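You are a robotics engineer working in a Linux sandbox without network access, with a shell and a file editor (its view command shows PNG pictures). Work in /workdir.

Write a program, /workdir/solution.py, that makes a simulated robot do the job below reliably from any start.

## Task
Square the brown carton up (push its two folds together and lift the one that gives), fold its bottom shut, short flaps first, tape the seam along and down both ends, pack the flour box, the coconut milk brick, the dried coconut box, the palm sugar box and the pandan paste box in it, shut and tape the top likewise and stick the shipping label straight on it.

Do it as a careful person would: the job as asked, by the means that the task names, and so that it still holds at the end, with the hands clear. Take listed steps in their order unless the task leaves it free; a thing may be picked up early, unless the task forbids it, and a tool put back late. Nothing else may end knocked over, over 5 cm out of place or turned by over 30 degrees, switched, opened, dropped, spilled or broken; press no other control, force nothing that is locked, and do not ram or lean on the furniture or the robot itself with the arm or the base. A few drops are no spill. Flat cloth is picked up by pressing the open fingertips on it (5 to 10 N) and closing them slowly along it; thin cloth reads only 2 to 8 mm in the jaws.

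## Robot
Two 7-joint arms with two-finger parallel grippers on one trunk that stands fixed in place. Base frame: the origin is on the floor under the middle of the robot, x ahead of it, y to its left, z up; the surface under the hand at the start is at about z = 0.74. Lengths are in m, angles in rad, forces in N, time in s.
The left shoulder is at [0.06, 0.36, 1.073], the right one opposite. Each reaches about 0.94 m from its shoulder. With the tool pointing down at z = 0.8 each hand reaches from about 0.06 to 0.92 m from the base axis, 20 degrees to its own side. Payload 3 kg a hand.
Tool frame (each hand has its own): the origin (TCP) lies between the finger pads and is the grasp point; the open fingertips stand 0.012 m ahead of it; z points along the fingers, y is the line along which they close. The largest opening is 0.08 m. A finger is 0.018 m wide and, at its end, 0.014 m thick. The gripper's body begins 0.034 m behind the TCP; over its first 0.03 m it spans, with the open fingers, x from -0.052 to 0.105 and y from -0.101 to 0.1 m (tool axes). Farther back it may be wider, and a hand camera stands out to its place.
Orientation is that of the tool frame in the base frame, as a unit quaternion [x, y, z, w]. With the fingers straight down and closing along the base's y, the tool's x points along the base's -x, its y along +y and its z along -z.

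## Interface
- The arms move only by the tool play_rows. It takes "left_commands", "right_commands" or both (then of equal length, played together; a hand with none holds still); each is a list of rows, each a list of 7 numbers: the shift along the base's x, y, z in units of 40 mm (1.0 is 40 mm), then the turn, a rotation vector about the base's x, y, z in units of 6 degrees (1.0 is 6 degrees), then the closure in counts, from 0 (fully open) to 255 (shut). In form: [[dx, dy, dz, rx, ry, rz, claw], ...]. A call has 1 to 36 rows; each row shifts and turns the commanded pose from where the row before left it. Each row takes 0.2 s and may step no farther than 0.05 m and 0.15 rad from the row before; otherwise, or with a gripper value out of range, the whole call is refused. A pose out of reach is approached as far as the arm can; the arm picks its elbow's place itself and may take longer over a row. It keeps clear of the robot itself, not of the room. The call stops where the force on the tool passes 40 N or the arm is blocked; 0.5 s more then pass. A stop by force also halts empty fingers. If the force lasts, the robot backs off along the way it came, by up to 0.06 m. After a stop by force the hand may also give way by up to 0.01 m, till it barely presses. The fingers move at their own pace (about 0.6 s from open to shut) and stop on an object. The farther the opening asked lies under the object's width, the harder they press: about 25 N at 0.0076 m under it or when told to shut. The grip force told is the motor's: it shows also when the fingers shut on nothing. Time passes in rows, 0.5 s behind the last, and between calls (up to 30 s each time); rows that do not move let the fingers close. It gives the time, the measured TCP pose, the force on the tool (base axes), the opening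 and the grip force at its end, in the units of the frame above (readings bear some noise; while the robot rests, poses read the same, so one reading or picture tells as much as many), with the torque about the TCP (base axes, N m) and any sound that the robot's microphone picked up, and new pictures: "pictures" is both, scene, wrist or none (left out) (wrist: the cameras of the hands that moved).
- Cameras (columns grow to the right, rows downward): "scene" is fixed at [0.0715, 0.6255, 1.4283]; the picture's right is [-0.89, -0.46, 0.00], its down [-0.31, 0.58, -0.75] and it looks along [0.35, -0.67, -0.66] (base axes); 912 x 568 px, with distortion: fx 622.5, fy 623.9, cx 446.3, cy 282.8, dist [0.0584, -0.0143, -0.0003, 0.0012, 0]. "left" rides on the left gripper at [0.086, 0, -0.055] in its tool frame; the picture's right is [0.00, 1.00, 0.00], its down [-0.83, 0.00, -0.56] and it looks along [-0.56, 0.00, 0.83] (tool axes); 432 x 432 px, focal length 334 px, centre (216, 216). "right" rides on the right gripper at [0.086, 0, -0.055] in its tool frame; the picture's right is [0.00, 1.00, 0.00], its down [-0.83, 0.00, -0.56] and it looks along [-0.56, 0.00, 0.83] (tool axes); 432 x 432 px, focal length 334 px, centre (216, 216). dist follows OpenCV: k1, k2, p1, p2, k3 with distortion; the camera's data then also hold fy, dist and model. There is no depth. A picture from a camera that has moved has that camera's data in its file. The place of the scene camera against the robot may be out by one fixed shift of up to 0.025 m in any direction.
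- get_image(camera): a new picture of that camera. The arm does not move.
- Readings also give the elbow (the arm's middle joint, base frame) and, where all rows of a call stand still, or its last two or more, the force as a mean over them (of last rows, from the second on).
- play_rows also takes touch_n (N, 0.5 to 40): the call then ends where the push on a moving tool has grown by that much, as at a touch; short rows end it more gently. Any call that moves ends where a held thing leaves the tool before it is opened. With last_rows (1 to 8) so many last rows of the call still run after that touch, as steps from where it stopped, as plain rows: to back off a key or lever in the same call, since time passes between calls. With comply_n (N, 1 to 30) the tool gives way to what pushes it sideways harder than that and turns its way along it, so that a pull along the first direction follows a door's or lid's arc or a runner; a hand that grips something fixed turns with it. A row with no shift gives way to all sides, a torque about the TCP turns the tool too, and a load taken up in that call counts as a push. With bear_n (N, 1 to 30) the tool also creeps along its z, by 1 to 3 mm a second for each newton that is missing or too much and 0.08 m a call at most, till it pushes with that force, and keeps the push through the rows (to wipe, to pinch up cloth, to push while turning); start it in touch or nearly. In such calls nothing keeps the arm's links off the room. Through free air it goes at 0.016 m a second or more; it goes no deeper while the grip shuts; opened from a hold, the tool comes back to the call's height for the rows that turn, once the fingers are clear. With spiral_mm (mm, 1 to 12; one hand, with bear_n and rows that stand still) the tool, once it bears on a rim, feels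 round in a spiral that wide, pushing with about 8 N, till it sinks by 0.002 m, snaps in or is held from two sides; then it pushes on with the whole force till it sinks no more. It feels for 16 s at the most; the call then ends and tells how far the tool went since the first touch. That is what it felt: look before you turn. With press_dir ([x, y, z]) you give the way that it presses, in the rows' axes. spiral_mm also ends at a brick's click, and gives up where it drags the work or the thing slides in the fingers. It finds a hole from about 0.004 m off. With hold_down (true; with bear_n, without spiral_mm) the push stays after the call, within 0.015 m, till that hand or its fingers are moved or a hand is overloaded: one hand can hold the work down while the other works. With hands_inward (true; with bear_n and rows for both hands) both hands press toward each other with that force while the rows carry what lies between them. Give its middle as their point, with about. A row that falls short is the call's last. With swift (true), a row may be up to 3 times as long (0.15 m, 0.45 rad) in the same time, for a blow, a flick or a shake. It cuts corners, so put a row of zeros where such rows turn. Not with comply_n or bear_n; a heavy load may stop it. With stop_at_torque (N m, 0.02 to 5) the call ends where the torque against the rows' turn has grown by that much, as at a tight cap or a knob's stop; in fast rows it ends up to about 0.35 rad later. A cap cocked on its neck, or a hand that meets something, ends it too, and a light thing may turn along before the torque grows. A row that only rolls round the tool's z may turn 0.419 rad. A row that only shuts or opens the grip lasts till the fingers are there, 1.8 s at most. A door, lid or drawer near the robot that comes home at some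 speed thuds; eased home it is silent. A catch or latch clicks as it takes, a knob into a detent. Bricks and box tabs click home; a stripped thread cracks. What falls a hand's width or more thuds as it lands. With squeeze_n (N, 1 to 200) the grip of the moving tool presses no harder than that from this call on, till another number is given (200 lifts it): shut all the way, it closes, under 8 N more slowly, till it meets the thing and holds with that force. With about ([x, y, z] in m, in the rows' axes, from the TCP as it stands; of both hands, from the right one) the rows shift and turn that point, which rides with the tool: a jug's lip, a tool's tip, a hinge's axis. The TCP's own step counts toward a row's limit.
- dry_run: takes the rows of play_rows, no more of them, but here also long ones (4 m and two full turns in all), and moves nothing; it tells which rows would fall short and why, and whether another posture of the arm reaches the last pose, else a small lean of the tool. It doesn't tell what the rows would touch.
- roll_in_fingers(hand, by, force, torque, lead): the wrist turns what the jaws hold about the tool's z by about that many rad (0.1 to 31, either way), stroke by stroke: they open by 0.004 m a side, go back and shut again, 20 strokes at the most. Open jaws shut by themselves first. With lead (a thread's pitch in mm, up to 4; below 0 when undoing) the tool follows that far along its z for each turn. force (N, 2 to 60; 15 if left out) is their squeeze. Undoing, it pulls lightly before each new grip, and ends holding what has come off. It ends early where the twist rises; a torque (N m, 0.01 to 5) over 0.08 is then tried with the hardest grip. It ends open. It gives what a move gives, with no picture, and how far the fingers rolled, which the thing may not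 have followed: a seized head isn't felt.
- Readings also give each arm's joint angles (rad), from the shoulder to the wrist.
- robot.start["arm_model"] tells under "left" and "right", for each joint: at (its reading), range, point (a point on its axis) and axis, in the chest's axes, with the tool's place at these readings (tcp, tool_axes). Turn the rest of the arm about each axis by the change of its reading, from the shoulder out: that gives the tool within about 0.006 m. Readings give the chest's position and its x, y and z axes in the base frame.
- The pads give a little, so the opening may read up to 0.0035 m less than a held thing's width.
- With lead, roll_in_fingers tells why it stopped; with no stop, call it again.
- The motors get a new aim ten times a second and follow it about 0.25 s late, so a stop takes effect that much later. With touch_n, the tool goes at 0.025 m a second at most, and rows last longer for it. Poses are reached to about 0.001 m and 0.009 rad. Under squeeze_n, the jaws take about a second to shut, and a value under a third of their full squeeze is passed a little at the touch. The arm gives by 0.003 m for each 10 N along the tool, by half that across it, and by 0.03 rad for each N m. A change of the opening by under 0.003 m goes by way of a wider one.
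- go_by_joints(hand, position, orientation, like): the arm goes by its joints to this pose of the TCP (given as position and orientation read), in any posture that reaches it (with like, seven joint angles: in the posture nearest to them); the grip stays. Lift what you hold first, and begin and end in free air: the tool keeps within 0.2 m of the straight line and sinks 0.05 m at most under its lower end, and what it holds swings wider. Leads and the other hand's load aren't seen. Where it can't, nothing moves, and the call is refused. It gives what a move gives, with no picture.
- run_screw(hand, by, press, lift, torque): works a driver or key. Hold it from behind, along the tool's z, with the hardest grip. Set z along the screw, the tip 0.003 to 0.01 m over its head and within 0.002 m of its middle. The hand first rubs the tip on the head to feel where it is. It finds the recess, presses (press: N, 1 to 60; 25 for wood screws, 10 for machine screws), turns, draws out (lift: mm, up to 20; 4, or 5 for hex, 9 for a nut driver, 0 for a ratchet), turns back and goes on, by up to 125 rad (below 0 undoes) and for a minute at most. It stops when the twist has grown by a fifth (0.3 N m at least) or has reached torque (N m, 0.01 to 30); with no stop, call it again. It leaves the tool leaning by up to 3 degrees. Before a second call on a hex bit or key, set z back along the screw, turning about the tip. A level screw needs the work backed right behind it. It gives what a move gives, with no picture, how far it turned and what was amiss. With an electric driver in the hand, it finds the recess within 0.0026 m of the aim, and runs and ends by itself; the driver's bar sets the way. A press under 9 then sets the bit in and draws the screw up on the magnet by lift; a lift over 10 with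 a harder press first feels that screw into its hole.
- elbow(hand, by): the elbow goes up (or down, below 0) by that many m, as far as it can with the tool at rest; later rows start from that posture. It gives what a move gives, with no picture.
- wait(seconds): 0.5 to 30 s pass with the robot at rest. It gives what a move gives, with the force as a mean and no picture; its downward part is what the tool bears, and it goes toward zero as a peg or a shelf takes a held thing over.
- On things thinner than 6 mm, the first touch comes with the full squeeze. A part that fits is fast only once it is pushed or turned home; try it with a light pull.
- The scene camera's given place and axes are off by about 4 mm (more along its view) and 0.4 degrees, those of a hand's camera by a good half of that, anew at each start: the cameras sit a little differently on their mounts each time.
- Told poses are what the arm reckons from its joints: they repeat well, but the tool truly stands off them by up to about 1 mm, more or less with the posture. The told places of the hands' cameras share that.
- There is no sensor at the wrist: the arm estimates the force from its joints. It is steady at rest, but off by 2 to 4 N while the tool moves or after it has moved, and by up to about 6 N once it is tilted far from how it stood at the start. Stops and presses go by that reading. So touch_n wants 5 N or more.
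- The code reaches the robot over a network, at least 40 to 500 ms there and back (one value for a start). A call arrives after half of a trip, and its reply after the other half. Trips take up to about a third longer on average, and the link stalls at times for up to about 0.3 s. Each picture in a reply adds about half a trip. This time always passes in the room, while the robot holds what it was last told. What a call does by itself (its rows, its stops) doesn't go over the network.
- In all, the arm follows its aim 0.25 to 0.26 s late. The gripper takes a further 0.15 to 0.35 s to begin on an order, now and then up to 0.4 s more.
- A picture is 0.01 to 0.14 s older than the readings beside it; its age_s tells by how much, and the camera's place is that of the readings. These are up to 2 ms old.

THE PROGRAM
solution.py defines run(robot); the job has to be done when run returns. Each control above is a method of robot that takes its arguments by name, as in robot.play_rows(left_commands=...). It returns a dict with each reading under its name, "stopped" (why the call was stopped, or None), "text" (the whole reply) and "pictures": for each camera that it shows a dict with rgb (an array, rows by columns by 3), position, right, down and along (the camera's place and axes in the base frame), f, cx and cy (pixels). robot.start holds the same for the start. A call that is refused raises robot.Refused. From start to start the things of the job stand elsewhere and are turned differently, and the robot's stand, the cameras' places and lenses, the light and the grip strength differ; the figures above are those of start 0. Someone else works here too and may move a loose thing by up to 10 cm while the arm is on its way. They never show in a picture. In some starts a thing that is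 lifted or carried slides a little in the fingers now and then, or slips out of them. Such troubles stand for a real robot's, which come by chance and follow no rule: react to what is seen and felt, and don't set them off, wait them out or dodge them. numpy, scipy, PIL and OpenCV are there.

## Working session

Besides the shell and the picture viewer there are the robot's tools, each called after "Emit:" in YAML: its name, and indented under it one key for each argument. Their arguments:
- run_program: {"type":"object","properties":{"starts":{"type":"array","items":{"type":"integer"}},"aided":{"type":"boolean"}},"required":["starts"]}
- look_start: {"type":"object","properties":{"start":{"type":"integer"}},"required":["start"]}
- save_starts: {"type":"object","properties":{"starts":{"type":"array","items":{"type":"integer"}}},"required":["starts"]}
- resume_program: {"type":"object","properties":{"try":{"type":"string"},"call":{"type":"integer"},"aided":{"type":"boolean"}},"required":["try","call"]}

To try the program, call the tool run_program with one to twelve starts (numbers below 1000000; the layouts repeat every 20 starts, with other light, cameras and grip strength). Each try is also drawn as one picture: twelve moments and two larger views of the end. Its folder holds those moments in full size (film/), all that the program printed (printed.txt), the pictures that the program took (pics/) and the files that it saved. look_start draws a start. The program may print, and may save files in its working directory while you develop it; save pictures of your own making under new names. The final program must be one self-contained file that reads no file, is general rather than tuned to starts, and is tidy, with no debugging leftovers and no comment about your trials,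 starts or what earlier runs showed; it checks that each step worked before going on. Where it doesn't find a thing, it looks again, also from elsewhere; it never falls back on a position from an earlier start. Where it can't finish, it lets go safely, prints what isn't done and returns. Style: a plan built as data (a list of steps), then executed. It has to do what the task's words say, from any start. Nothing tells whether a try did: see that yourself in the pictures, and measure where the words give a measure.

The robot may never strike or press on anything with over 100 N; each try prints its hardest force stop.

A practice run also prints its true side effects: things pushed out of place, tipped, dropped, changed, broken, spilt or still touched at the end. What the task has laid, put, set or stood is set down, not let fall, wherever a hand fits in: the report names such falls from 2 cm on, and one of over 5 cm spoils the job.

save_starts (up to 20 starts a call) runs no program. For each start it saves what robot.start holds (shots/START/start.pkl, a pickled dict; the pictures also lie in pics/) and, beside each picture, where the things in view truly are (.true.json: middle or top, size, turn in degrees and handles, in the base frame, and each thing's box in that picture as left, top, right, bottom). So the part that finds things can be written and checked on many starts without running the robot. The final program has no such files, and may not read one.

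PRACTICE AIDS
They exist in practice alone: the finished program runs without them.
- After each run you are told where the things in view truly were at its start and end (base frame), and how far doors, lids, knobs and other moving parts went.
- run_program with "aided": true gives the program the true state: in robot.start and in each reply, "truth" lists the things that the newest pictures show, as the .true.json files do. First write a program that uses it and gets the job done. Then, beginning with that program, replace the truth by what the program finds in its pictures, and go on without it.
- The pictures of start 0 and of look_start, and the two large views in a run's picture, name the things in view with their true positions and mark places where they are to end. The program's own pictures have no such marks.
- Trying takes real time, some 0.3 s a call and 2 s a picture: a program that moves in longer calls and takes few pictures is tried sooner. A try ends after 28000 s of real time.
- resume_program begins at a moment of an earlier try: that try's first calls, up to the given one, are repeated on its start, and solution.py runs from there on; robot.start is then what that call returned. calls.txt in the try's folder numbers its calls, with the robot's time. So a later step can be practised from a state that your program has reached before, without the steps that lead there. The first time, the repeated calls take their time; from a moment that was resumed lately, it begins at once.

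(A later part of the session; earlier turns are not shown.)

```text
truly, at the start (base frame, m): brown carton middle [0.529, -0.066, 0.742], turned -95.0 degrees; flour box middle [0.435, 0.137, 0.76], turned -23.0 degrees; brown carton inside top [0.484, -0.062, 0.828], turned -95.0 degrees; coconut milk brick middle [0.435, 0.283, 0.758], turned -148.0 degrees; dried coconut box middle [0.732, 0.083, 0.759], turned -84.0 degrees; palm sugar box middle [0.717, -0.248, 0.757], turned 24.0 degrees; pandan paste box middle [0.539, 0.247, 0.757], turned -115.0 degrees; shipping label middle [0.634, 0.242, 0.815], turned -94.0 degrees; label feeder middle [0.66, 0.24, 0.777], turned -94.0 degrees; wooden pusher middle [0.553, 0.375, 0.781], turned -90.0 degrees; brown carton back top flap middle [0.607, -0.243, 0.752], turned to 0.0 degrees (shut 90.0, open 0.0); brown carton back wall middle [0.514, -0.235, 0.752], turned to 178.0 degrees (shut 90.0, open 0.0); brown carton right top flap middle [0.6, -0.278, 0.745], turned to -0.0 degrees (shut 90.0, open 0.0); brown carton front top flap middle [0.622, -0.074, 0.742], turned to 0.0 degrees (shut 90.0, open 0.0); brown carton left bottom flap middle [0.442, -0.023, 0.749], turned to 0.0 degrees (shut 90.0, open 0.0); brown carton left wall middle [0.532, -0.031, 0.749], turned to 2.0 degrees (shut 90.0, open 0.0)
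truly, at the end (base frame, m): brown carton middle [0.542, -0.063, 0.792], turned -49.0 degrees; shipping label middle [0.512, -0.096, 0.845], turned -139.0 degrees; red tape gun middle [0.567, -0.443, 0.769], turned 17.0 degrees; brown carton right top flap middle [0.528, -0.18, 0.839], turned to 89.9 degrees (shut 90.0, open 0.0); brown carton back top flap middle [0.443, -0.149, 0.843], turned to 89.9 degrees (shut 90.0, open 0.0); brown carton back wall middle [0.411, -0.177, 0.792], turned to 90.1 degrees (shut 90.0, open 0.0); brown carton right wall middle [0.556, -0.212, 0.792], turned to 89.9 degrees (shut 90.0, open 0.0); brown carton front top flap middle [0.509, -0.092, 0.843], turned to 90.2 degrees (shut 90.0, open 0.0); brown carton left top flap middle [0.425, -0.061, 0.839], turned to 89.9 degrees (shut 90.0, open 0.0)
truly, parts that move: brown carton back top flap turns from 90 (shut) to 0 (open) degrees: 0 at the start, 0 to 90.3 on the way, 89.9 at the end; brown carton back wall turns from 90 (shut) to 0 (open) degrees: 178 at the start, 47.1 to 178 on the way, 90.1 at the end; brown carton right top flap turns from 90 (shut) to 0 (open) degrees: -0 at the start, -0.1 to 103.9 on the way, 89.9 at the end; brown carton front top flap turns from 90 (shut) to 0 (open) degrees: 0 at the start, -0.9 to 90.3 on the way, 90.2 at the end; brown carton left bottom flap turns from 90 (shut) to 0 (open) degrees: 0 at the start, 0 to 111.6 on the way, 89.7 at the end; brown carton left wall turns from 90 (shut) to 0 (open) degrees: 2 at the start, 2 to 119.1 on the way, 89.9 at the end; brown carton back bottom flap turns from 90 (shut) to 0 (open) degrees: 0 at the start, 0 to 90.3 on the way, 90 at the end; brown carton front bottom flap turns from 90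 (shut) to 0 (open) degrees: 0 at the start, 0 to 90.3 on the way, 90 at the end
pack the palm sugar box: stopped in row 15 (right hand): the held thing left the tool

start 59: the program ran to its end; ended at 1475 s after 511 calls; force stops 0; side effects: none; picture: runs/077_start59/film.png
truly, at the start (base frame, m): flour box middle [0.382, 0.12, 0.76], turned 167.0 degrees; brown carton inside top [0.384, -0.079, 0.828], turned -78.0 degrees; coconut milk brick middle [0.344, 0.301, 0.758], turned -98.0 degrees; dried coconut box middle [0.618, 0.044, 0.759], turned 98.0 degrees; palm sugar box middle [0.639, -0.223, 0.757], turned 92.0 degrees; pandan paste box middle [0.47, 0.244, 0.757], turned 116.0 degrees; shipping label middle [0.575, 0.264, 0.815], turned -104.0 degrees; label feeder middle [0.6, 0.257, 0.777], turned -104.0 degrees; wooden pusher middle [0.453, 0.375, 0.781], turned -90.0 degrees; brown carton back top flap middle [0.555, -0.216, 0.752], turned to 0.0 degrees (shut 90.0, open 0.0); carton leaflet middle [0.778, -0.113, 0.873], turned -90.0 degrees; brown carton back wall middle [0.463, -0.235, 0.752], turned to 178.0 degrees (shut 90.0, open 0.0); brown carton right top flap middle [0.559, -0.251, 0.745], turned to -0.0 degrees (shut 90.0, open 0.0); brown carton front top flap middle [0.519, -0.049, 0.742], turned to 0.0 degrees (shut 90.0, open 0.0); crank handle middle [0.341, 0.426, 0.753], turned 0.0 degrees; brown carton left top flap middle [0.508, -0.016, 0.749], turned to 0.0 degrees (shut 90.0, open 0.0)
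truly, at the end (base frame, m): brown carton middle [0.506, -0.064, 0.792], turned -49.0 degrees; shipping label middle [0.48, -0.095, 0.845], turned -138.0 degrees; wooden pusher middle [0.453, 0.375, 0.781], turned -90.0 degrees; red tape gun middle [0.496, -0.434, 0.769], turned 9.0 degrees; crank handle middle [0.341, 0.426, 0.753], turned 0.0 degrees; brown carton right top flap middle [0.493, -0.18, 0.839], turned to 89.9 degrees (shut 90.0, open 0.0); brown carton back top flap middle [0.408, -0.15, 0.843], turned to 89.9 degrees (shut 90.0, open 0.0); brown carton right wall middle [0.522, -0.213, 0.792], turned to 89.9 degrees (shut 90.0, open 0.0); label feeder middle [0.6, 0.257, 0.777], turned -104.0 degrees; brown carton back wall middle [0.376, -0.178, 0.792], turned to 90.1 degrees (shut 90.0, open 0.0); thumb nut middle [0.313, 0.523, 0.754], turned 90.0 degrees; brown carton front top flap middle [0.474, -0.092, 0.843], turned to 90.2 degrees (shut 90.0, open 0.0); thumb nut middle [0.313, 0.585, 0.754], turned 90.0 degrees; grater frame middle [0.523, 0.61, 0.812], turned -90.0 degrees; brown carton left top flap middle [0.389, -0.062, 0.839], turned to 89.9 degrees (shut 90.0, open 0.0); red checked napkin middle [0.455, -0.714, 0.763], its own corners [[0.455, -0.62, 0.741], [0.555, -0.677, 0.741], [0.484, -0.764, 0.744], [0.364, -0.699, 0.741]], 19% lying open
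truly, parts that move: brown carton back top flap turns from 90 (shut) to 0 (open) degrees: 0 at the start, -0.1 to 90.3 on the way, 89.9 at the end; brown carton back wall turns from 90 (shut) to 0 (open) degrees: 178 at the start, 47.2 to 178 on the way, 90.1 at the end; brown carton right top flap turns from 90 (shut) to 0 (open) degrees: -0 at the start, -1.5 to 104.7 on the way, 89.9 at the end; brown carton front top flap turns from 90 (shut) to 0 (open) degrees: 0 at the start, -0.3 to 90.3 on the way, 90.2 at the end; brown carton left top flap turns from 90 (shut) to 0 (open) degrees: 0 at the start, 0 to 103.6 on the way, 89.9 at the end; brown carton left wall turns from 90 (shut) to 0 (open) degrees: 2 at the start, 2 to 118.2 on the way, 89.9 at the end; brown carton left bottom flap turns from 90 (shut) to 0 (open) degrees: 0 at the start, 0 to 111.9 on the way, 89.7 at the end; brown carton front bottom flap turns from 90 (shut) to 0 (open) degrees: 0 at the start, 0 to 90.3 on the way, 90 at the end
pack the palm sugar box: stopped in row 4 (right hand): the held thing left the tool

start 11: the program ran to its end; ended at 1378 s after 515 calls; force stops 0; side effects: none; picture: runs/077_start11/film.png
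truly, at the start (base frame, m): flour box middle [0.471, 0.083, 0.76], turned 179.0 degrees; brown carton inside top [0.409, -0.099, 0.828], turned -82.0 degrees; coconut milk brick middle [0.412, 0.171, 0.758], turned -177.0 degrees; dried coconut box middle [0.667, -0.128, 0.759], turned 86.0 degrees; palm sugar box middle [0.673, -0.342, 0.757], turned -172.0 degrees; pandan paste box middle [0.545, 0.182, 0.757], turned -120.0 degrees; shipping label middle [0.694, 0.182, 0.815], turned -116.0 degrees; label feeder middle [0.717, 0.17, 0.777], turned -116.0 degrees; wooden pusher middle [0.503, 0.325, 0.781], turned -90.0 degrees; brown carton back wall middle [0.477, -0.261, 0.752], turned to 178.0 degrees (shut 90.0, open 0.0); brown carton back top flap middle [0.57, -0.248, 0.752], turned to 0.0 degrees (shut 90.0, open 0.0); brown carton right wall middle [0.482, -0.296, 0.745], turned to 2.0 degrees (shut 90.0, open 0.0); brown carton right top flap middle [0.571, -0.283, 0.745], turned to -0.0 degrees (shut 90.0, open 0.0); brown carton back bottom flap middle [0.384, -0.274, 0.752], turned to 0.0 degrees (shut 90.0, open 0.0); brown carton right bottom flap middle [0.393, -0.308, 0.745], turned to -0.0 degrees (shut 90.0, open 0.0); brown carton front top flap middle [0.546, -0.08, 0.742], turned to 0.0 degrees (shut 90.0, open 0.0)
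truly, at the end (base frame, m): brown carton middle [0.547, -0.064, 0.792], turned -49.0 degrees; shipping label middle [0.517, -0.096, 0.845], turned -139.0 degrees; red tape gun middle [0.492, -0.509, 0.769], turned 8.0 degrees; brown carton right top flap middle [0.533, -0.181, 0.839], turned to 89.9 degrees (shut 90.0, open 0.0); brown carton back top flap middle [0.448, -0.15, 0.843], turned to 90.0 degrees (shut 90.0, open 0.0); brown carton back wall middle [0.416, -0.179, 0.792], turned to 90.1 degrees (shut 90.0, open 0.0); brown carton right wall middle [0.561, -0.213, 0.792], turned to 89.9 degrees (shut 90.0, open 0.0); brown carton front top flap middle [0.514, -0.093, 0.843], turned to 90.2 degrees (shut 90.0, open 0.0); brown carton left top flap middle [0.429, -0.062, 0.839], turned to 89.9 degrees (shut 90.0, open 0.0)
truly, parts that move: brown carton back wall turns from 90 (shut) to 0 (open) degrees: 178 at the start, 47.2 to 178 on the way, 90.1 at the end; brown carton back top flap turns from 90 (shut) to 0 (open) degrees: 0 at the start, 0 to 90.3 on the way, 90 at the end; brown carton right wall turns from 90 (shut) to 0 (open) degrees: 2 at the start, 2 to 132.8 on the way, 89.9 at the end; brown carton right top flap turns from 90 (shut) to 0 (open) degrees: -0 at the start, -1.5 to 103.9 on the way, 89.9 at the end; brown carton back bottom flap turns from 90 (shut) to 0 (open) degrees: 0 at the start, 0 to 90.3 on the way, 90 at the end; brown carton right bottom flap turns from 90 (shut) to 0 (open) degrees: -0 at the start, -0 to 110.7 on the way, 89.7 at the end; brown carton front top flap turns from 90 (shut) to 0 (open) degrees: 0 at the start, -0.7 to 90.3 on the way, 90.2 at the end; brown carton left bottom flap turns from 90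 (shut) to 0 (open) degrees: 0 at the start, 0 to 112.4 on the way, 89.7 at the end
pack the pandan paste box: stopped in row 7 (left hand): the held thing left the tool
pack the pandan paste box: stopped in row 5 (left hand): the held thing left the tool

start 12: the program ran to its end; ended at 1303 s after 486 calls; force stops 0; side effects: none; picture: runs/077_start12/film.png
truly, at the start (base frame, m): brown carton middle [0.403, 0.055, 0.742], turned -80.0 degrees; flour box middle [0.529, 0.267, 0.76], turned 115.0 degrees; brown carton inside top [0.359, 0.047, 0.828], turned -80.0 degrees; coconut milk brick middle [0.356, 0.318, 0.758], turned -100.0 degrees; dried coconut box middle [0.612, 0.059, 0.759], turned -108.0 degrees; palm sugar box middle [0.642, -0.208, 0.757], turned 137.0 degrees; pandan paste box middle [0.433, 0.357, 0.757], turned -94.0 degrees; shipping label middle [0.669, 0.308, 0.815], turned -120.0 degrees; brown carton back top flap middle [0.525, -0.097, 0.752], turned to 0.0 degrees (shut 90.0, open 0.0); brown carton back wall middle [0.432, -0.113, 0.752], turned to 178.0 degrees (shut 90.0, open 0.0); wooden pusher middle [0.503, 0.425, 0.781], turned -90.0 degrees; brown carton back bottom flap middle [0.34, -0.129, 0.752], turned to 0.0 degrees (shut 90.0, open 0.0); brown carton front top flap middle [0.496, 0.071, 0.742], turned to 0.0 degrees (shut 90.0, open 0.0); brown carton left top flap middle [0.486, 0.104, 0.749], turned to 0.0 degrees (shut 90.0, open 0.0); brown carton left wall middle [0.397, 0.089, 0.749], turned to 2.0 degrees (shut 90.0, open 0.0); crank handle middle [0.39, 0.476, 0.753], turned 0.0 degrees
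truly, at the end (base frame, m): brown carton middle [0.536, -0.045, 0.792], turned -49.0 degrees; shipping label middle [0.508, -0.074, 0.845], turned -139.0 degrees; wooden pusher middle [0.503, 0.425, 0.781], turned -90.0 degrees; red tape gun middle [0.57, -0.402, 0.769], turned 10.0 degrees; crank handle middle [0.39, 0.476, 0.753], turned 0.0 degrees; brown carton right top flap middle [0.523, -0.161, 0.839], turned to 89.9 degrees (shut 90.0, open 0.0); brown carton back top flap middle [0.439, -0.131, 0.843], turned to 90.0 degrees (shut 90.0, open 0.0); brown carton back wall middle [0.406, -0.16, 0.792], turned to 90.1 degrees (shut 90.0, open 0.0); brown carton right wall middle [0.552, -0.194, 0.792], turned to 89.9 degrees (shut 90.0, open 0.0); red checked napkin middle [0.505, -0.664, 0.763], its own corners [[0.505, -0.569, 0.741], [0.605, -0.627, 0.741], [0.535, -0.714, 0.744], [0.415, -0.648, 0.741]], 19% lying open; label feeder middle [0.691, 0.295, 0.777], turned -120.0 degrees; brown carton front top flap middle [0.504, -0.073, 0.843], turned to 90.2 degrees (shut 90.0, open 0.0); brown carton left top flap middle [0.419, -0.044, 0.839], turned to 89.9 degrees (shut 90.0, open 0.0); brown carton left wall middle [0.39, -0.011, 0.792], turned to 89.9 degrees (shut 90.0, open 0.0)
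truly, parts that move: brown carton back top flap turns from 90 (shut) to 0 (open) degrees: 0 at the start, 0 to 90.3 on the way, 90 at the end; brown carton back wall turns from 90 (shut) to 0 (open) degrees: 178 at the start, 46.5 to 178 on the way, 90.1 at the end; brown carton back bottom flap turns from 90 (shut) to 0 (open) degrees: 0 at the start, 0 to 90.3 on the way, 90 at the end; brown carton front top flap turns from 90 (shut) to 0 (open) degrees: 0 at the start, -2.5 to 90.3 on the way, 90.2 at the end; brown carton left top flap turns from 90 (shut) to 0 (open) degrees: 0 at the start, 0 to 103.7 on the way, 89.9 at the end; brown carton left wall turns from 90 (shut) to 0 (open) degrees: 2 at the start, 2 to 133.5 on the way, 89.9 at the end; brown carton left bottom flap turns from 90 (shut) to 0 (open) degrees: 0 at the start, 0 to 112.9 on the way, 89.7 at the end; brown carton front bottom flap turns from 90 (shut) to 0 (open) degrees: 0 at the start, 0 to 90.3 on the way, 90 at the end
pack the flour box: something is in the way of the flour box
pack the pandan paste box: stopped in row 20 (left hand): the held thing left the tool

start 17: the program ran to its end; ended at 1354 s after 468 calls; force stops 0; side effects: none; picture: runs/077_start17/film.png
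truly, at the start (base frame, m): brown carton middle [0.393, -0.054, 0.742], turned -89.0 degrees; flour box middle [0.337, 0.182, 0.76], turned -13.0 degrees; brown carton inside top [0.349, -0.055, 0.828], turned -89.0 degrees; coconut milk brick middle [0.341, 0.321, 0.758], turned 39.0 degrees; dried coconut box middle [0.596, -0.058, 0.759], turned 99.0 degrees; palm sugar box middle [0.581, -0.235, 0.757], turned -80.0 degrees; pandan paste box middle [0.465, 0.214, 0.757], turned -90.0 degrees; shipping label middle [0.567, 0.262, 0.815], turned -63.0 degrees; brown carton back top flap middle [0.489, -0.223, 0.752], turned to 0.0 degrees (shut 90.0, open 0.0); brown carton right top flap middle [0.486, -0.258, 0.745], turned to -0.0 degrees (shut 90.0, open 0.0); carton leaflet middle [0.774, -0.145, 0.873], turned -89.0 degrees; label feeder middle [0.59, 0.274, 0.777], turned -63.0 degrees; wooden pusher middle [0.453, 0.375, 0.781], turned -90.0 degrees; brown carton back wall middle [0.396, -0.224, 0.752], turned to 178.0 degrees (shut 90.0, open 0.0); brown carton front top flap middle [0.487, -0.053, 0.742], turned to 0.0 degrees (shut 90.0, open 0.0); brown carton right wall middle [0.396, -0.26, 0.745], turned to 2.0 degrees (shut 90.0, open 0.0)
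truly, at the end (base frame, m): brown carton middle [0.508, -0.054, 0.792], turned -49.0 degrees; shipping label middle [0.475, -0.083, 0.845], turned -139.0 degrees; wooden pusher middle [0.453, 0.375, 0.781], turned -90.0 degrees; red tape gun middle [0.495, -0.412, 0.769], turned 19.0 degrees; crank handle middle [0.34, 0.426, 0.753], turned 0.0 degrees; brown carton right top flap middle [0.494, -0.17, 0.839], turned to 89.9 degrees (shut 90.0, open 0.0); label feeder middle [0.589, 0.274, 0.777], turned -63.0 degrees; brown carton back top flap middle [0.41, -0.14, 0.843], turned to 89.9 degrees (shut 90.0, open 0.0); brown carton right wall middle [0.523, -0.203, 0.792], turned to 89.8 degrees (shut 90.0, open 0.0); thumb nut middle [0.313, 0.523, 0.754], turned 90.0 degrees; brown carton back wall middle [0.377, -0.169, 0.792], turned to 90.2 degrees (shut 90.0, open 0.0); brown carton front top flap middle [0.475, -0.082, 0.843], turned to 90.2 degrees (shut 90.0, open 0.0); thumb nut middle [0.313, 0.585, 0.754], turned 90.0 degrees; grater frame middle [0.523, 0.61, 0.812], turned -90.0 degrees; red checked napkin middle [0.455, -0.714, 0.763], its own corners [[0.455, -0.619, 0.741], [0.555, -0.677, 0.741], [0.485, -0.764, 0.744], [0.365, -0.698, 0.741]], 19% lying open; pinned roller middle [0.394, 0.62, 0.763], turned -180.0 degrees
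truly, parts that move: brown carton back top flap turns from 90 (shut) to 0 (open) degrees: 0 at the start, 0 to 90.3 on the way, 89.9 at the end; brown carton right top flap turns from 90 (shut) to 0 (open) degrees: -0 at the start, -1.5 to 105.7 on the way, 89.9 at the end; brown carton back wall turns from 90 (shut) to 0 (open) degrees: 178 at the start, 46.8 to 178 on the way, 90.2 at the end; brown carton front top flap turns from 90 (shut) to 0 (open) degrees: 0 at the start, -1.3 to 90.3 on the way, 90.2 at the end; brown carton right wall turns from 90 (shut) to 0 (open) degrees: 2 at the start, 2 to 133.2 on the way, 89.8 at the end; brown carton left wall turns from 90 (shut) to 0 (open) degrees: 2 at the start, 2 to 119 on the way, 89.8 at the end; brown carton back bottom flap turns from 90 (shut) to 0 (open) degrees: 0 at the start, 0 to 90.3 on the way, 90 at the end; brown carton left top flap turns from 90 (shut) to 0 (open) degrees: 0 at the start, -1.5 to 101.7 on the way, 89.9 at the end

start 24: the program ran to its end; ended at 1478 s after 556 calls; force stops 0; side effects: none; picture: runs/077_start24/film.png
truly, at the start (base frame, m): flour box middle [0.556, 0.106, 0.76], turned 20.0 degrees; brown carton inside top [0.473, -0.104, 0.828], turned -90.0 degrees; coconut milk brick middle [0.492, 0.274, 0.758], turned -14.0 degrees; dried coconut box middle [0.75, 0.028, 0.759], turned -112.0 degrees; palm sugar box middle [0.741, -0.165, 0.757], turned 2.0 degrees; pandan paste box middle [0.663, 0.21, 0.757], turned -151.0 degrees; shipping label middle [0.79, 0.185, 0.815], turned -59.0 degrees; wooden pusher middle [0.603, 0.325, 0.781], turned -90.0 degrees; crank handle middle [0.491, 0.376, 0.753], turned 0.0 degrees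; brown carton back wall middle [0.518, -0.273, 0.752], turned to 178.0 degrees (shut 90.0, open 0.0); brown carton back top flap middle [0.612, -0.273, 0.752], turned to 0.0 degrees (shut 90.0, open 0.0); brown carton back bottom flap middle [0.424, -0.274, 0.752], turned to 0.0 degrees (shut 90.0, open 0.0); label feeder middle [0.813, 0.198, 0.777], turned -59.0 degrees; red tape gun middle [0.65, -0.477, 0.769], turned 12.0 degrees; brown carton front top flap middle [0.612, -0.103, 0.742], turned to 0.0 degrees (shut 90.0, open 0.0); brown carton left wall middle [0.518, -0.068, 0.749], turned to 2.0 degrees (shut 90.0, open 0.0)
truly, at the end (base frame, m): brown carton middle [0.582, -0.064, 0.792], turned -49.0 degrees; shipping label middle [0.549, -0.098, 0.845], turned -139.0 degrees; crank handle middle [0.491, 0.376, 0.753], turned 0.0 degrees; brown carton back top flap middle [0.484, -0.151, 0.843], turned to 89.9 degrees (shut 90.0, open 0.0); wooden pusher middle [0.603, 0.325, 0.781], turned -90.0 degrees; brown carton right top flap middle [0.569, -0.181, 0.839], turned to 89.9 degrees (shut 90.0, open 0.0); brown carton back wall middle [0.451, -0.179, 0.792], turned to 90.1 degrees (shut 90.0, open 0.0); brown carton right wall middle [0.597, -0.213, 0.792], turned to 89.9 degrees (shut 90.0, open 0.0); red tape gun middle [0.656, -0.474, 0.769], turned 14.0 degrees; brown carton front top flap middle [0.549, -0.093, 0.843], turned to 90.2 degrees (shut 90.0, open 0.0); pinned roller middle [0.544, 0.57, 0.763], turned 180.0 degrees; brown carton left top flap middle [0.464, -0.063, 0.839], turned to 89.9 degrees (shut 90.0, open 0.0)
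truly, parts that move: brown carton back wall turns from 90 (shut) to 0 (open) degrees: 178 at the start, 47.3 to 178 on the way, 90.1 at the end; brown carton back top flap turns from 90 (shut) to 0 (open) degrees: 0 at the start, 0 to 90.3 on the way, 89.9 at the end; brown carton back bottom flap turns from 90 (shut) to 0 (open) degrees: 0 at the start, 0 to 90.3 on the way, 90 at the end; brown carton front top flap turns from 90 (shut) to 0 (open) degrees: 0 at the start, -0.3 to 90.3 on the way, 90.2 at the end; brown carton left wall turns from 90 (shut) to 0 (open) degrees: 2 at the start, 2 to 132.7 on the way, 89.9 at the end; brown carton left bottom flap turns from 90 (shut) to 0 (open) degrees: 0 at the start, 0 to 112.1 on the way, 89.7 at the end; brown carton front bottom flap turns from 90 (shut) to 0 (open) degrees: 0 at the start, 0 to 90.3 on the way, 90 at the end; brown carton left top flap turns from 90 (shut) to 0 (open) degrees: 0 at the start, 0 to 102 on the way, 89.9 at the end
pack the flour box: the fingers have missed the flour box
tape the top: the tape has not stuck all along
```

```bash
cd /workdir; ./tb 077 | cut -c1-210; for d in $(ls -dv runs/077*); do echo -n "${d##*_} "; grep -E "^[0-9]+ " $d/log.txt | tail -1; done
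```

```text
== start11
  16 reach_in:1507 row 7 (left hand): held thing left tool; commanded pose is n  #325 |L 543 182 971 F -1 -1 -1 w16 |R 418 -420 1081 F 2 -1 -0 w80 thud
  16 take_box:1469 row 5 (left hand): held thing left tool; commanded pose is n  #347 |L 545 183 794 F -0 2 -2 w20 |R 420 -420 1080 F -1 -1 -1 w80
== start12
  12 take_box:1468,close_on:1389 something is in way of flour box  #185 |L 530 268 797 F 0 -1 1 w68 |R 418 -421 1078 F -1 0 2 w80
  16 reach_in:1507 row 20 (left hand): held thing left tool; commanded pose is   #306 |L 464 75 1014 F -0 -2 0 w11 |R 421 -421 1079 F -1 -1 0 w80 thud
== start17
== start24
  12 take_box:1468,close_on:1392 fingers have missed flour box  #205 |L 560 108 776 F 0 -0 -2 w0 |R 419 -419 1080 F 1 -0 -1 w80
  21  tape has not stuck all along  #454 |L 426 -21 1092 F -1 0 -2 w80 |R 603 -225 1094 F -0 -0 -1 w80
== start40
== start41
== start42
  15 take_box:1452,shove_clear:1436 palm sugar box is not under fingertips  #311 |L 401 330 1079 F -3 1 -1 w80 |R 702 -130 777 F 0 1 -0 w0
== start43
== start45
== start49
== start53
  15 reach_in:1507 row 15 (right hand): held thing left tool; commanded pose is  #268 |L 398 330 1078 F 0 2 2 w80 |R 559 -152 1012 F 1 1 0 w34 thud
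== start59
  15 take_box:1469 row 4 (right hand): held thing left tool; commanded pose is   #280 |L 400 330 1079 F 0 1 0 w80 |R 638 -222 783 F -3 -0 -0 w46
start11 99 end #515 t=1378 real=1690
start12 99 end #486 t=1303 real=1623
start17 99 end #468 t=1354 real=1686
start24 99 end #556 t=1478 real=1932
start40 99 end #454 t=1309 real=1643
start41 99 end #445 t=1245 real=1571
start42 99 end #522 t=1391 real=1764
start43 99 end #471 t=1444 real=1797
start45 99 end #474 t=1341 real=1671
start49 99 end #490 t=1336 real=1680
start53 99 end #486 t=1300 real=1626
start59 99 end #511 t=1474 real=1842
```

```bash
cd /workdir && ls && cat mk.sh && wc -l src/*.py && ./lg5 077 | head -80
```

```text
__pycache__
bak
bk.py
ce
ed.py
exp
geo.py
kin.py
layouts.pk
ld.py
lg
lg2
lg3
lg4
lg5
lgs
mk.sh
mk20
mksum.py
mock.py
mont.py
pics
pm.py
reach.py
rooms.py
runs
shots
solution.py
src
st.py
start0
tb
tools.py
vt.py
vt1.py
vt2.py
vt3.py
vt4.py
#!/bin/bash
cd /workdir; (cat src/core.py src/dev.py $(cat src/PARTS); for x in "$@"; do if [ -f "$x" ]; then cat $x; else echo "$x"; fi; done) > solution.py
  233 src/bench.py
  274 src/carton.py
   15 src/consts.py
  208 src/core.py
   94 src/dev.py
  124 src/label.py
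  320 src/pack.py
   52 src/plan.py
  211 src/tape.py
  265 src/vision.py
 1796 total
start11
  G 2.6 0.0 -1.1 |-12,53 -5.7 s0 22.5RRR /-112 -0.4R /-110 11.4R /-110 9.3 /-50 9.1RR /0 9.3RRR /60 10.0RR /90 10.2RR /113 9.7R |6,-73 3.4 s0 21.9 |-14,-73 3.5 s0 21.9 |-57,-73 10.7 s0 22.1RR |-57,-73 11.5 s0 22.3RR |-57,-54 4.8 s0 22.3 |-57,-47 4.0 s0 22.3 |-57,-41 9.2 s0 22.3S
  G 3.8 0.4 -1.1 |-12,53 -9.6 s0 22.8RRSRRSRRSR /-112 -1.8R /-110 3.3R /-110 7.6 /-50 6.4RR /0 12.0RRR /60 11.3RR /90 7.1RR /113 8.9R |6,-73 -2.0 s0 21.9 |-14,-73 -2.2 s0 21.9 |-57,-73 10.1 s0 22.5RRSR |-57,-54 0.4 s0 22.5 |-57,-47 0.1 s0 22.5 |-57,-41 1.9 s0 22.5S
start12
  G 0.4 0.1 -0.9 |-12,53 -7.3 s0 22.4RRRR /-112 -0.5 /-110 5.8R /-110 8.5 /-50 9.1RR /0 12.1RRR /60 8.3RR /90 9.0RR /113 7.8R |6,-73 0.3 s0 21.9 |-14,-73 1.8 s0 21.9 |-57,-73 6.7 s0 21.9RR |-57,-73 8.9 s0 22.3RR |-57,-54 3.3 s0 22.3 |-57,-47 4.0 s0 22.3 |-57,-41 4.1 s0 22.3S
  G -0.5 0.2 -1.3 |-12,53 -7.5 s0 22.6RSRRRSRSR /-112 -0.5R /-110 0.5 /-110 3.2 /-110 7.6R /-50 7.3RR /0 13.0RRR /60 7.2RRR /90 6.6R /113 8.4R |6,-73 1.2 s0 21.9 |-14,-73 1.1 s0 21.9 |-57,-73 9.2 s0 22.1RRSR |-57,-54 3.5 s0 22.1 |-57,-47 2.3 s0 22.1 |-57,-41 3.4 s0 22.1S
start17
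  G 3.6 -0.0 -1.0 |-12,53 -5.3 s0 23.5RRR /-112 -1.4 /-110 8.4R /-50 6.0RR /0 10.4RRR /60 11.7RR /90 7.6RR /113 5.3R |6,-73 2.0 s0 22.0 |-14,-73 0.3 s0 22.0 |-57,-73 8.2 s0 23.0RR |-57,-73 7.8 s0 23.8R |-57,-54 1.2 s0 23.5 |-57,-47 3.6 s0 23.2 |-57,-41 5.8 s0 23.0 |-57,-36 10.4 s0 23.0 |-57,-31 13.1 s0 23.2
  G 2.1 0.1 -0.9 |-12,53 -3.0 s0 23.5RRSRRSRRSR /-112 -1.5 /-110 6.0R /-110 8.9 /-50 9.2RR /0 11.0RR /60 9.3RRR /90 8.8RR /113 10.5R |6,-73 2.8 s0 22.0 |-14,-73 2.5 s0 22.0 |-57,-73 10.8 s0 23.2RRSR |-57,-54 3.5 s0 23.2 |-57,-47 2.9 s0 23.2 |-57,-41 4.7 s0 23.0 |-57,-36 10.3 s0 23.0 |-57,-31 14.5 s0 23.2
start24
  G 2.1 -0.4 -2.0 |-12,53 -3.5 s0 23.0RRR /-112 -3.1 /-110 7.3R /-110 8.7 /-50 7.4RR /0 12.4RR /60 5.4RRR /90 6.1RR /113 9.0 |6,-73 -0.8 s0 22.1R |-14,-73 -1.0 s0 22.1 |-57,-73 4.8 s0 23.7RR |-57,-73 2.5 s0 24.8R |-57,-54 0.2 s0 24.8 |-57,-47 -0.1 s0 24.4 |-57,-41 4.9 s0 23.9 |-57,-36 8.8 s0 23.9 |-57,-31 10.9 s0 24.6
  G 0.8 -0.2 -1.5 |-12,53 -5.2 s0 23.5RSRRSRRSR /-112 -1.4 /-110 6.2SR /-110 8.7 /-50 9.4RR /0 12.0RRR /60 8.9RR /90 10.0RR /113 8.9R |6,-73 -1.8 s0 22.1 |-14,-73 -1.1 s0 22.1 |-57,-73 4.2 s0 23.5RSR |-57,-73 2.2 s0 24.4RSRSR |-57,-54 -1.7 s0 24.4 |-57,-47 0.1 s0 23.5 |-57,-41 4.2 s0 23.2 |-57,-36 9.6 s0 23.7 |-57,-31 10.0 s0 24.4
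  G 1.9 -0.3 -1.6 |-12,53 -2.4 s0 23.2RSRSRRSR /-112 -0.8 /-110 10.2R /-50 9.3RR /0 11.6RR /60 11.9RRR /90 5.5RR /113 6.8R |6,-73 -0.5 s0 22.1 |-14,-73 -0.2 s0 22.1 |-57,-73 4.1 s0 23.9RSR |-57,-73 3.6 s0 24.8RSRSR |-57,-54 0.5 s0 24.8 |-57,-47 1.9 s0 23.7 |-57,-41 7.9 s0 23.7 |-57,-36 10.2 s0 24.2 |-57,-31 12.7 s0 25.1
start40
  G 2.4 -0.4 -1.2 |-12,53 -7.4 s0 22.4RRR /-112 2.4 /-110 8.2R /-50 11.4RR /0 9.1RR /60 9.4RRR /90 9.1RR /113 9.3R |6,-73 -0.8 s0 21.8 |-14,-73 -1.1 s0 21.8 |-57,-73 6.0 s0 22.4RR |-57,-73 5.5 s0 23.1R |-57,-54 -1.3 s0 22.8 |-57,-47 0.5 s0 22.4 |-57,-41 4.7 s0 22.4S
  G 1.3 -0.5 -0.9 |-12,53 -4.7 s0 22.4RSRRRSRSR /-112 -2.8 /-110 3.4R /-110 7.1 /-110 8.2 /-50 9.3RR /0 15.0RRR /60 7.5RR /90 9.4RR /113 7.7R |6,-73 -4.7 s0 21.8 |-14,-73 -3.7 s0 21.8 |-57,-73 4.9 s0 22.4RRSR |-57,-54 -1.1 s0 22.4 |-57,-47 -0.6 s0 22.4 |-57,-41 1.8 s0 22.4S
start41
  G 1.1 0.1 -0.6 |-12,53 -5.6 s0 22.6RRRR /-112 0.0 /-110 7.4R /-110 8.5 /-50 8.1RR /0 10.2RR /60 8.1RRR /90 8.4RR /113 8.2R |6,-73 0.7 s0 21.8 |-14,-73 1.8 s0 21.8 |-57,-73 7.7 s0 22.9RR |-57,-73 8.3 s0 23.4R |-57,-54 0.9 s0 22.9 |-57,-47 1.9 s0 22.9 |-57,-41 5.2 s0 22.9S
  G -1.2 0.2 -1.5 |-12,53 -6.0 s0 22.4RSRRRSRSRR /-112 -0.1 /-110 0.9 /-110 4.9R /-110 7.3 /-110 8.2 /-50 11.7RR /0 11.9RR /60 8.5RRR /90 9.3RR /113 7.9R |6,-73 -0.4 s0 21.8 |-14,-73 0.3 s0 21.8 |-57,-73 7.3 s0 23.4RRSR |-57,-54 -1.4 s0 22.9 |-57,-47 2.0 s0 22.9 |-57,-41 1.8 s0 22.9S
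start42
  G 0.9 -0.4 -1.9 |-12,53 -5.2 s0 23.2RRR /-112 -4.7 /-110 5.9R /-110 6.6 /-110 7.8 /-50 7.5RR /0 8.6RRR /60 8.6RR /90 5.5RR /113 7.3R |6,-73 1.9 s0 22.0 |-14,-73 2.6 s0 22.0 |-57,-73 8.8 s0 22.7RR |-57,-73 9.8 s0 23.2RR |-57,-54 2.4 s0 22.9 |-57,-47 3.4 s0 22.9 |-57,-41 4.8 s0 22.9S
  G 0.3 -0.4 -1.8 |-12,53 -5.5 s0 22.3RSRRRSRSRR /-112 -2.7 /-110 0.1 /-110 6.0R /-110 8.2 /-50 8.6RR /0 10.8RR /60 6.3RRR /90 8.8RR /113 7.5R |6,-73 0.7 s0 22.0 |-14,-73 3.0 s0 22.0 |-57,-73 9.9 s0 22.7RRSR |-57,-54 3.1 s0 22.7 |-57,-47 2.2 s0 22.5 |-57,-41 6.5 s0 22.5S
start43
  G 1.9 -0.2 -1.3 |-12,53 -8.1 s0 22.2RRRR /-112 -1.7R /-110 7.7R /-50 8.4RR /0 11.1RR /60 10.2RRR /90 10.1RR /113 10.3R |6,-73 -2.5 s0 21.8 |-14,-73 0.0 s0 21.8 |-57,-73 9.0 s0 22.2RR |-57,-73 9.6 s0 22.9R |-57,-54 0.3 s0 22.9 |-57,-47 1.5 s0 22.6 |-57,-41 6.1 s0 22.6S
  G 2.1 -0.0 -1.7 |-12,53 -9.5 s0 22.2RSRRRSRSR /-112 -0.4R /-110 4.4 /-110 8.1R /-50 6.9RR /0 9.7RR /60 8.5RRR /90 10.0RR /113 10.4R |6,-73 -0.2 s0 21.8 |-14,-73 1.4 s0 21.8 |-57,-73 9.3 s0 21.8RRSR |-57,-54 0.8 s0 22.2 |-57,-47 1.7 s0 22.2 |-57,-41 2.5 s0 22.2S
start45
  G 1.1 0.9 0.2 |-12,53 -9.5 s0 22.5RRR /-112 -1.1 /-110 8.5R /-50 9.5RR /0 12.2RRR /60 8.0RR /90 10.7RR /113 7.6R |6,-73 0.3 s0 21.9 |-14,-73 0.5 s0 21.9 |-57,-73 10.0 s0 21.9RR |-57,-73 10.4 s0 22.1RR |-57,-54 3.7 s0 22.1 |-57,-47 4.0 s0 22.1 |-57,-41 5.2 s0 22.1S
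  G -0.2 0.8 -0.3 |-12,53 -9.0 s0 22.2RSRRRSRSR /-112 -2.6R /-110 1.1R /-110 5.7 /-110 7.9 /-50 8.1RR /0 10.8RRR /60 8.8RR /90 8.9RR /113 8.4R |6,-73 -0.8 s0 21.9 |-14,-73 0.3 s0 21.9 |-57,-73 10.7 s0 22.1RRSR |-57,-54 2.8 s0 22.1R |-57,-47 2.5 s0 22.1 |-57,-41 5.1 s0 22.1S
start49
  G 1.4 0.1 -1.4 |-12,53 -4.6 s0 22.8RRR /-112 -0.1 /-110 9.7R /-50 9.1RR /0 11.9RRR /60 11.0RR /90 8.1RR /113 6.1R |6,-73 2.5 s0 21.8 |-14,-73 3.6 s0 21.8 |-57,-73 9.7 s0 22.8RR |-57,-73 8.1 s0 23.5R |-57,-54 3.3 s0 23.0 |-57,-47 3.2 s0 22.8 |-57,-41 7.7 s0 22.8 |-57,-36 11.3 s0 23.0 |-57,-31 13.4 s0 23.5
  G 0.4 0.4 -1.4 |-12,53 -5.2 s0 22.8RSRRRSRSRR /-112 -0.6 /-110 -1.2 /-110 5.6R /-110 6.7 /-110 8.8 /-50 8.6RR /0 14.7RRR /60 7.2RR /90 7.4RR /113 7.2R |6,-73 -0.2 s0 21.8 |-14,-73 1.0 s0 21.8 |-57,-73 8.2 s0 22.6RRSR |-57,-54 -0.5 s0 22.6R |-57,-47 0.7 s0 22.6 |-57,-41 0.1 s0 22.3 |-57,-36 4.5 s0 22.3S
start53
  G 0.4 0.7 -0.7 |-12,53 -5.8 s0 22.2RRRR /-112 -1.0 /-110 8.6R /-50 7.0RR /0 10.0RRR /60 10.3RR /90 10.3RR /113 9.1R |6,-73 -2.2 s0 21.8 |-14,-73 -2.3 s0 21.8 |-57,-73 7.0 s0 22.2RR |-57,-73 5.7 s0 22.6RR |-57,-54 -1.4 s0 22.6 |-57,-47 0.3 s0 22.6 |-57,-41 3.8 s0 22.6S
  G -0.1 -0.6 -1.4 |-12,53 -7.6 s0 22.2RSRRRSRSRR /-112 -0.3 /-110 1.6R /-110 7.4 /-110 7.7 /-50 7.5RR /0 10.9RR /60 7.7RRR /90 7.1RR /113 7.1R |6,-73 -2.6 s0 21.8 |-14,-73 -2.6 s0 21.8 |-57,-73 3.8 s0 22.2RRSR |-57,-54 -0.2 s0 22.6R |-57,-47 -1.8 s0 22.6 |-57,-41 1.1 s0 22.2S
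start59
  G 0.6 0.4 -1.8 |-12,53 -8.8 s0 23.0RRR /-112 0.2 /-110 6.8R /-110 8.7 /-50 7.1RR /0 10.4RRR /60 11.5RR /90 8.8RR /113 7.0R |6,-73 -0.4 s0 21.8 |-14,-73 -0.9 s0 21.8 |-57,-73 6.3 s0 22.0RR |-57,-73 5.8 s0 22.2RR |-57,-54 2.9 s0 22.2 |-57,-47 2.7 s0 22.2 |-57,-41 2.4 s0 22.2S
  G 0.4 0.1 -1.5 |-12,53 -5.7 s0 22.8RSRRSRRSR /-112 1.0 /-110 9.5R /-50 7.3RR /0 17.3RRR /60 2.2RR /90 9.4R /113 9.7R |6,-73 3.0 s0 21.8 |-14,-73 2.3 s0 21.8 |-57,-73 8.7 s0 22.0RRSR |-57,-54 2.4 s0 22.2R |-57,-47 0.3 s0 22.0 |-57,-41 3.5 s0 22.0S
```

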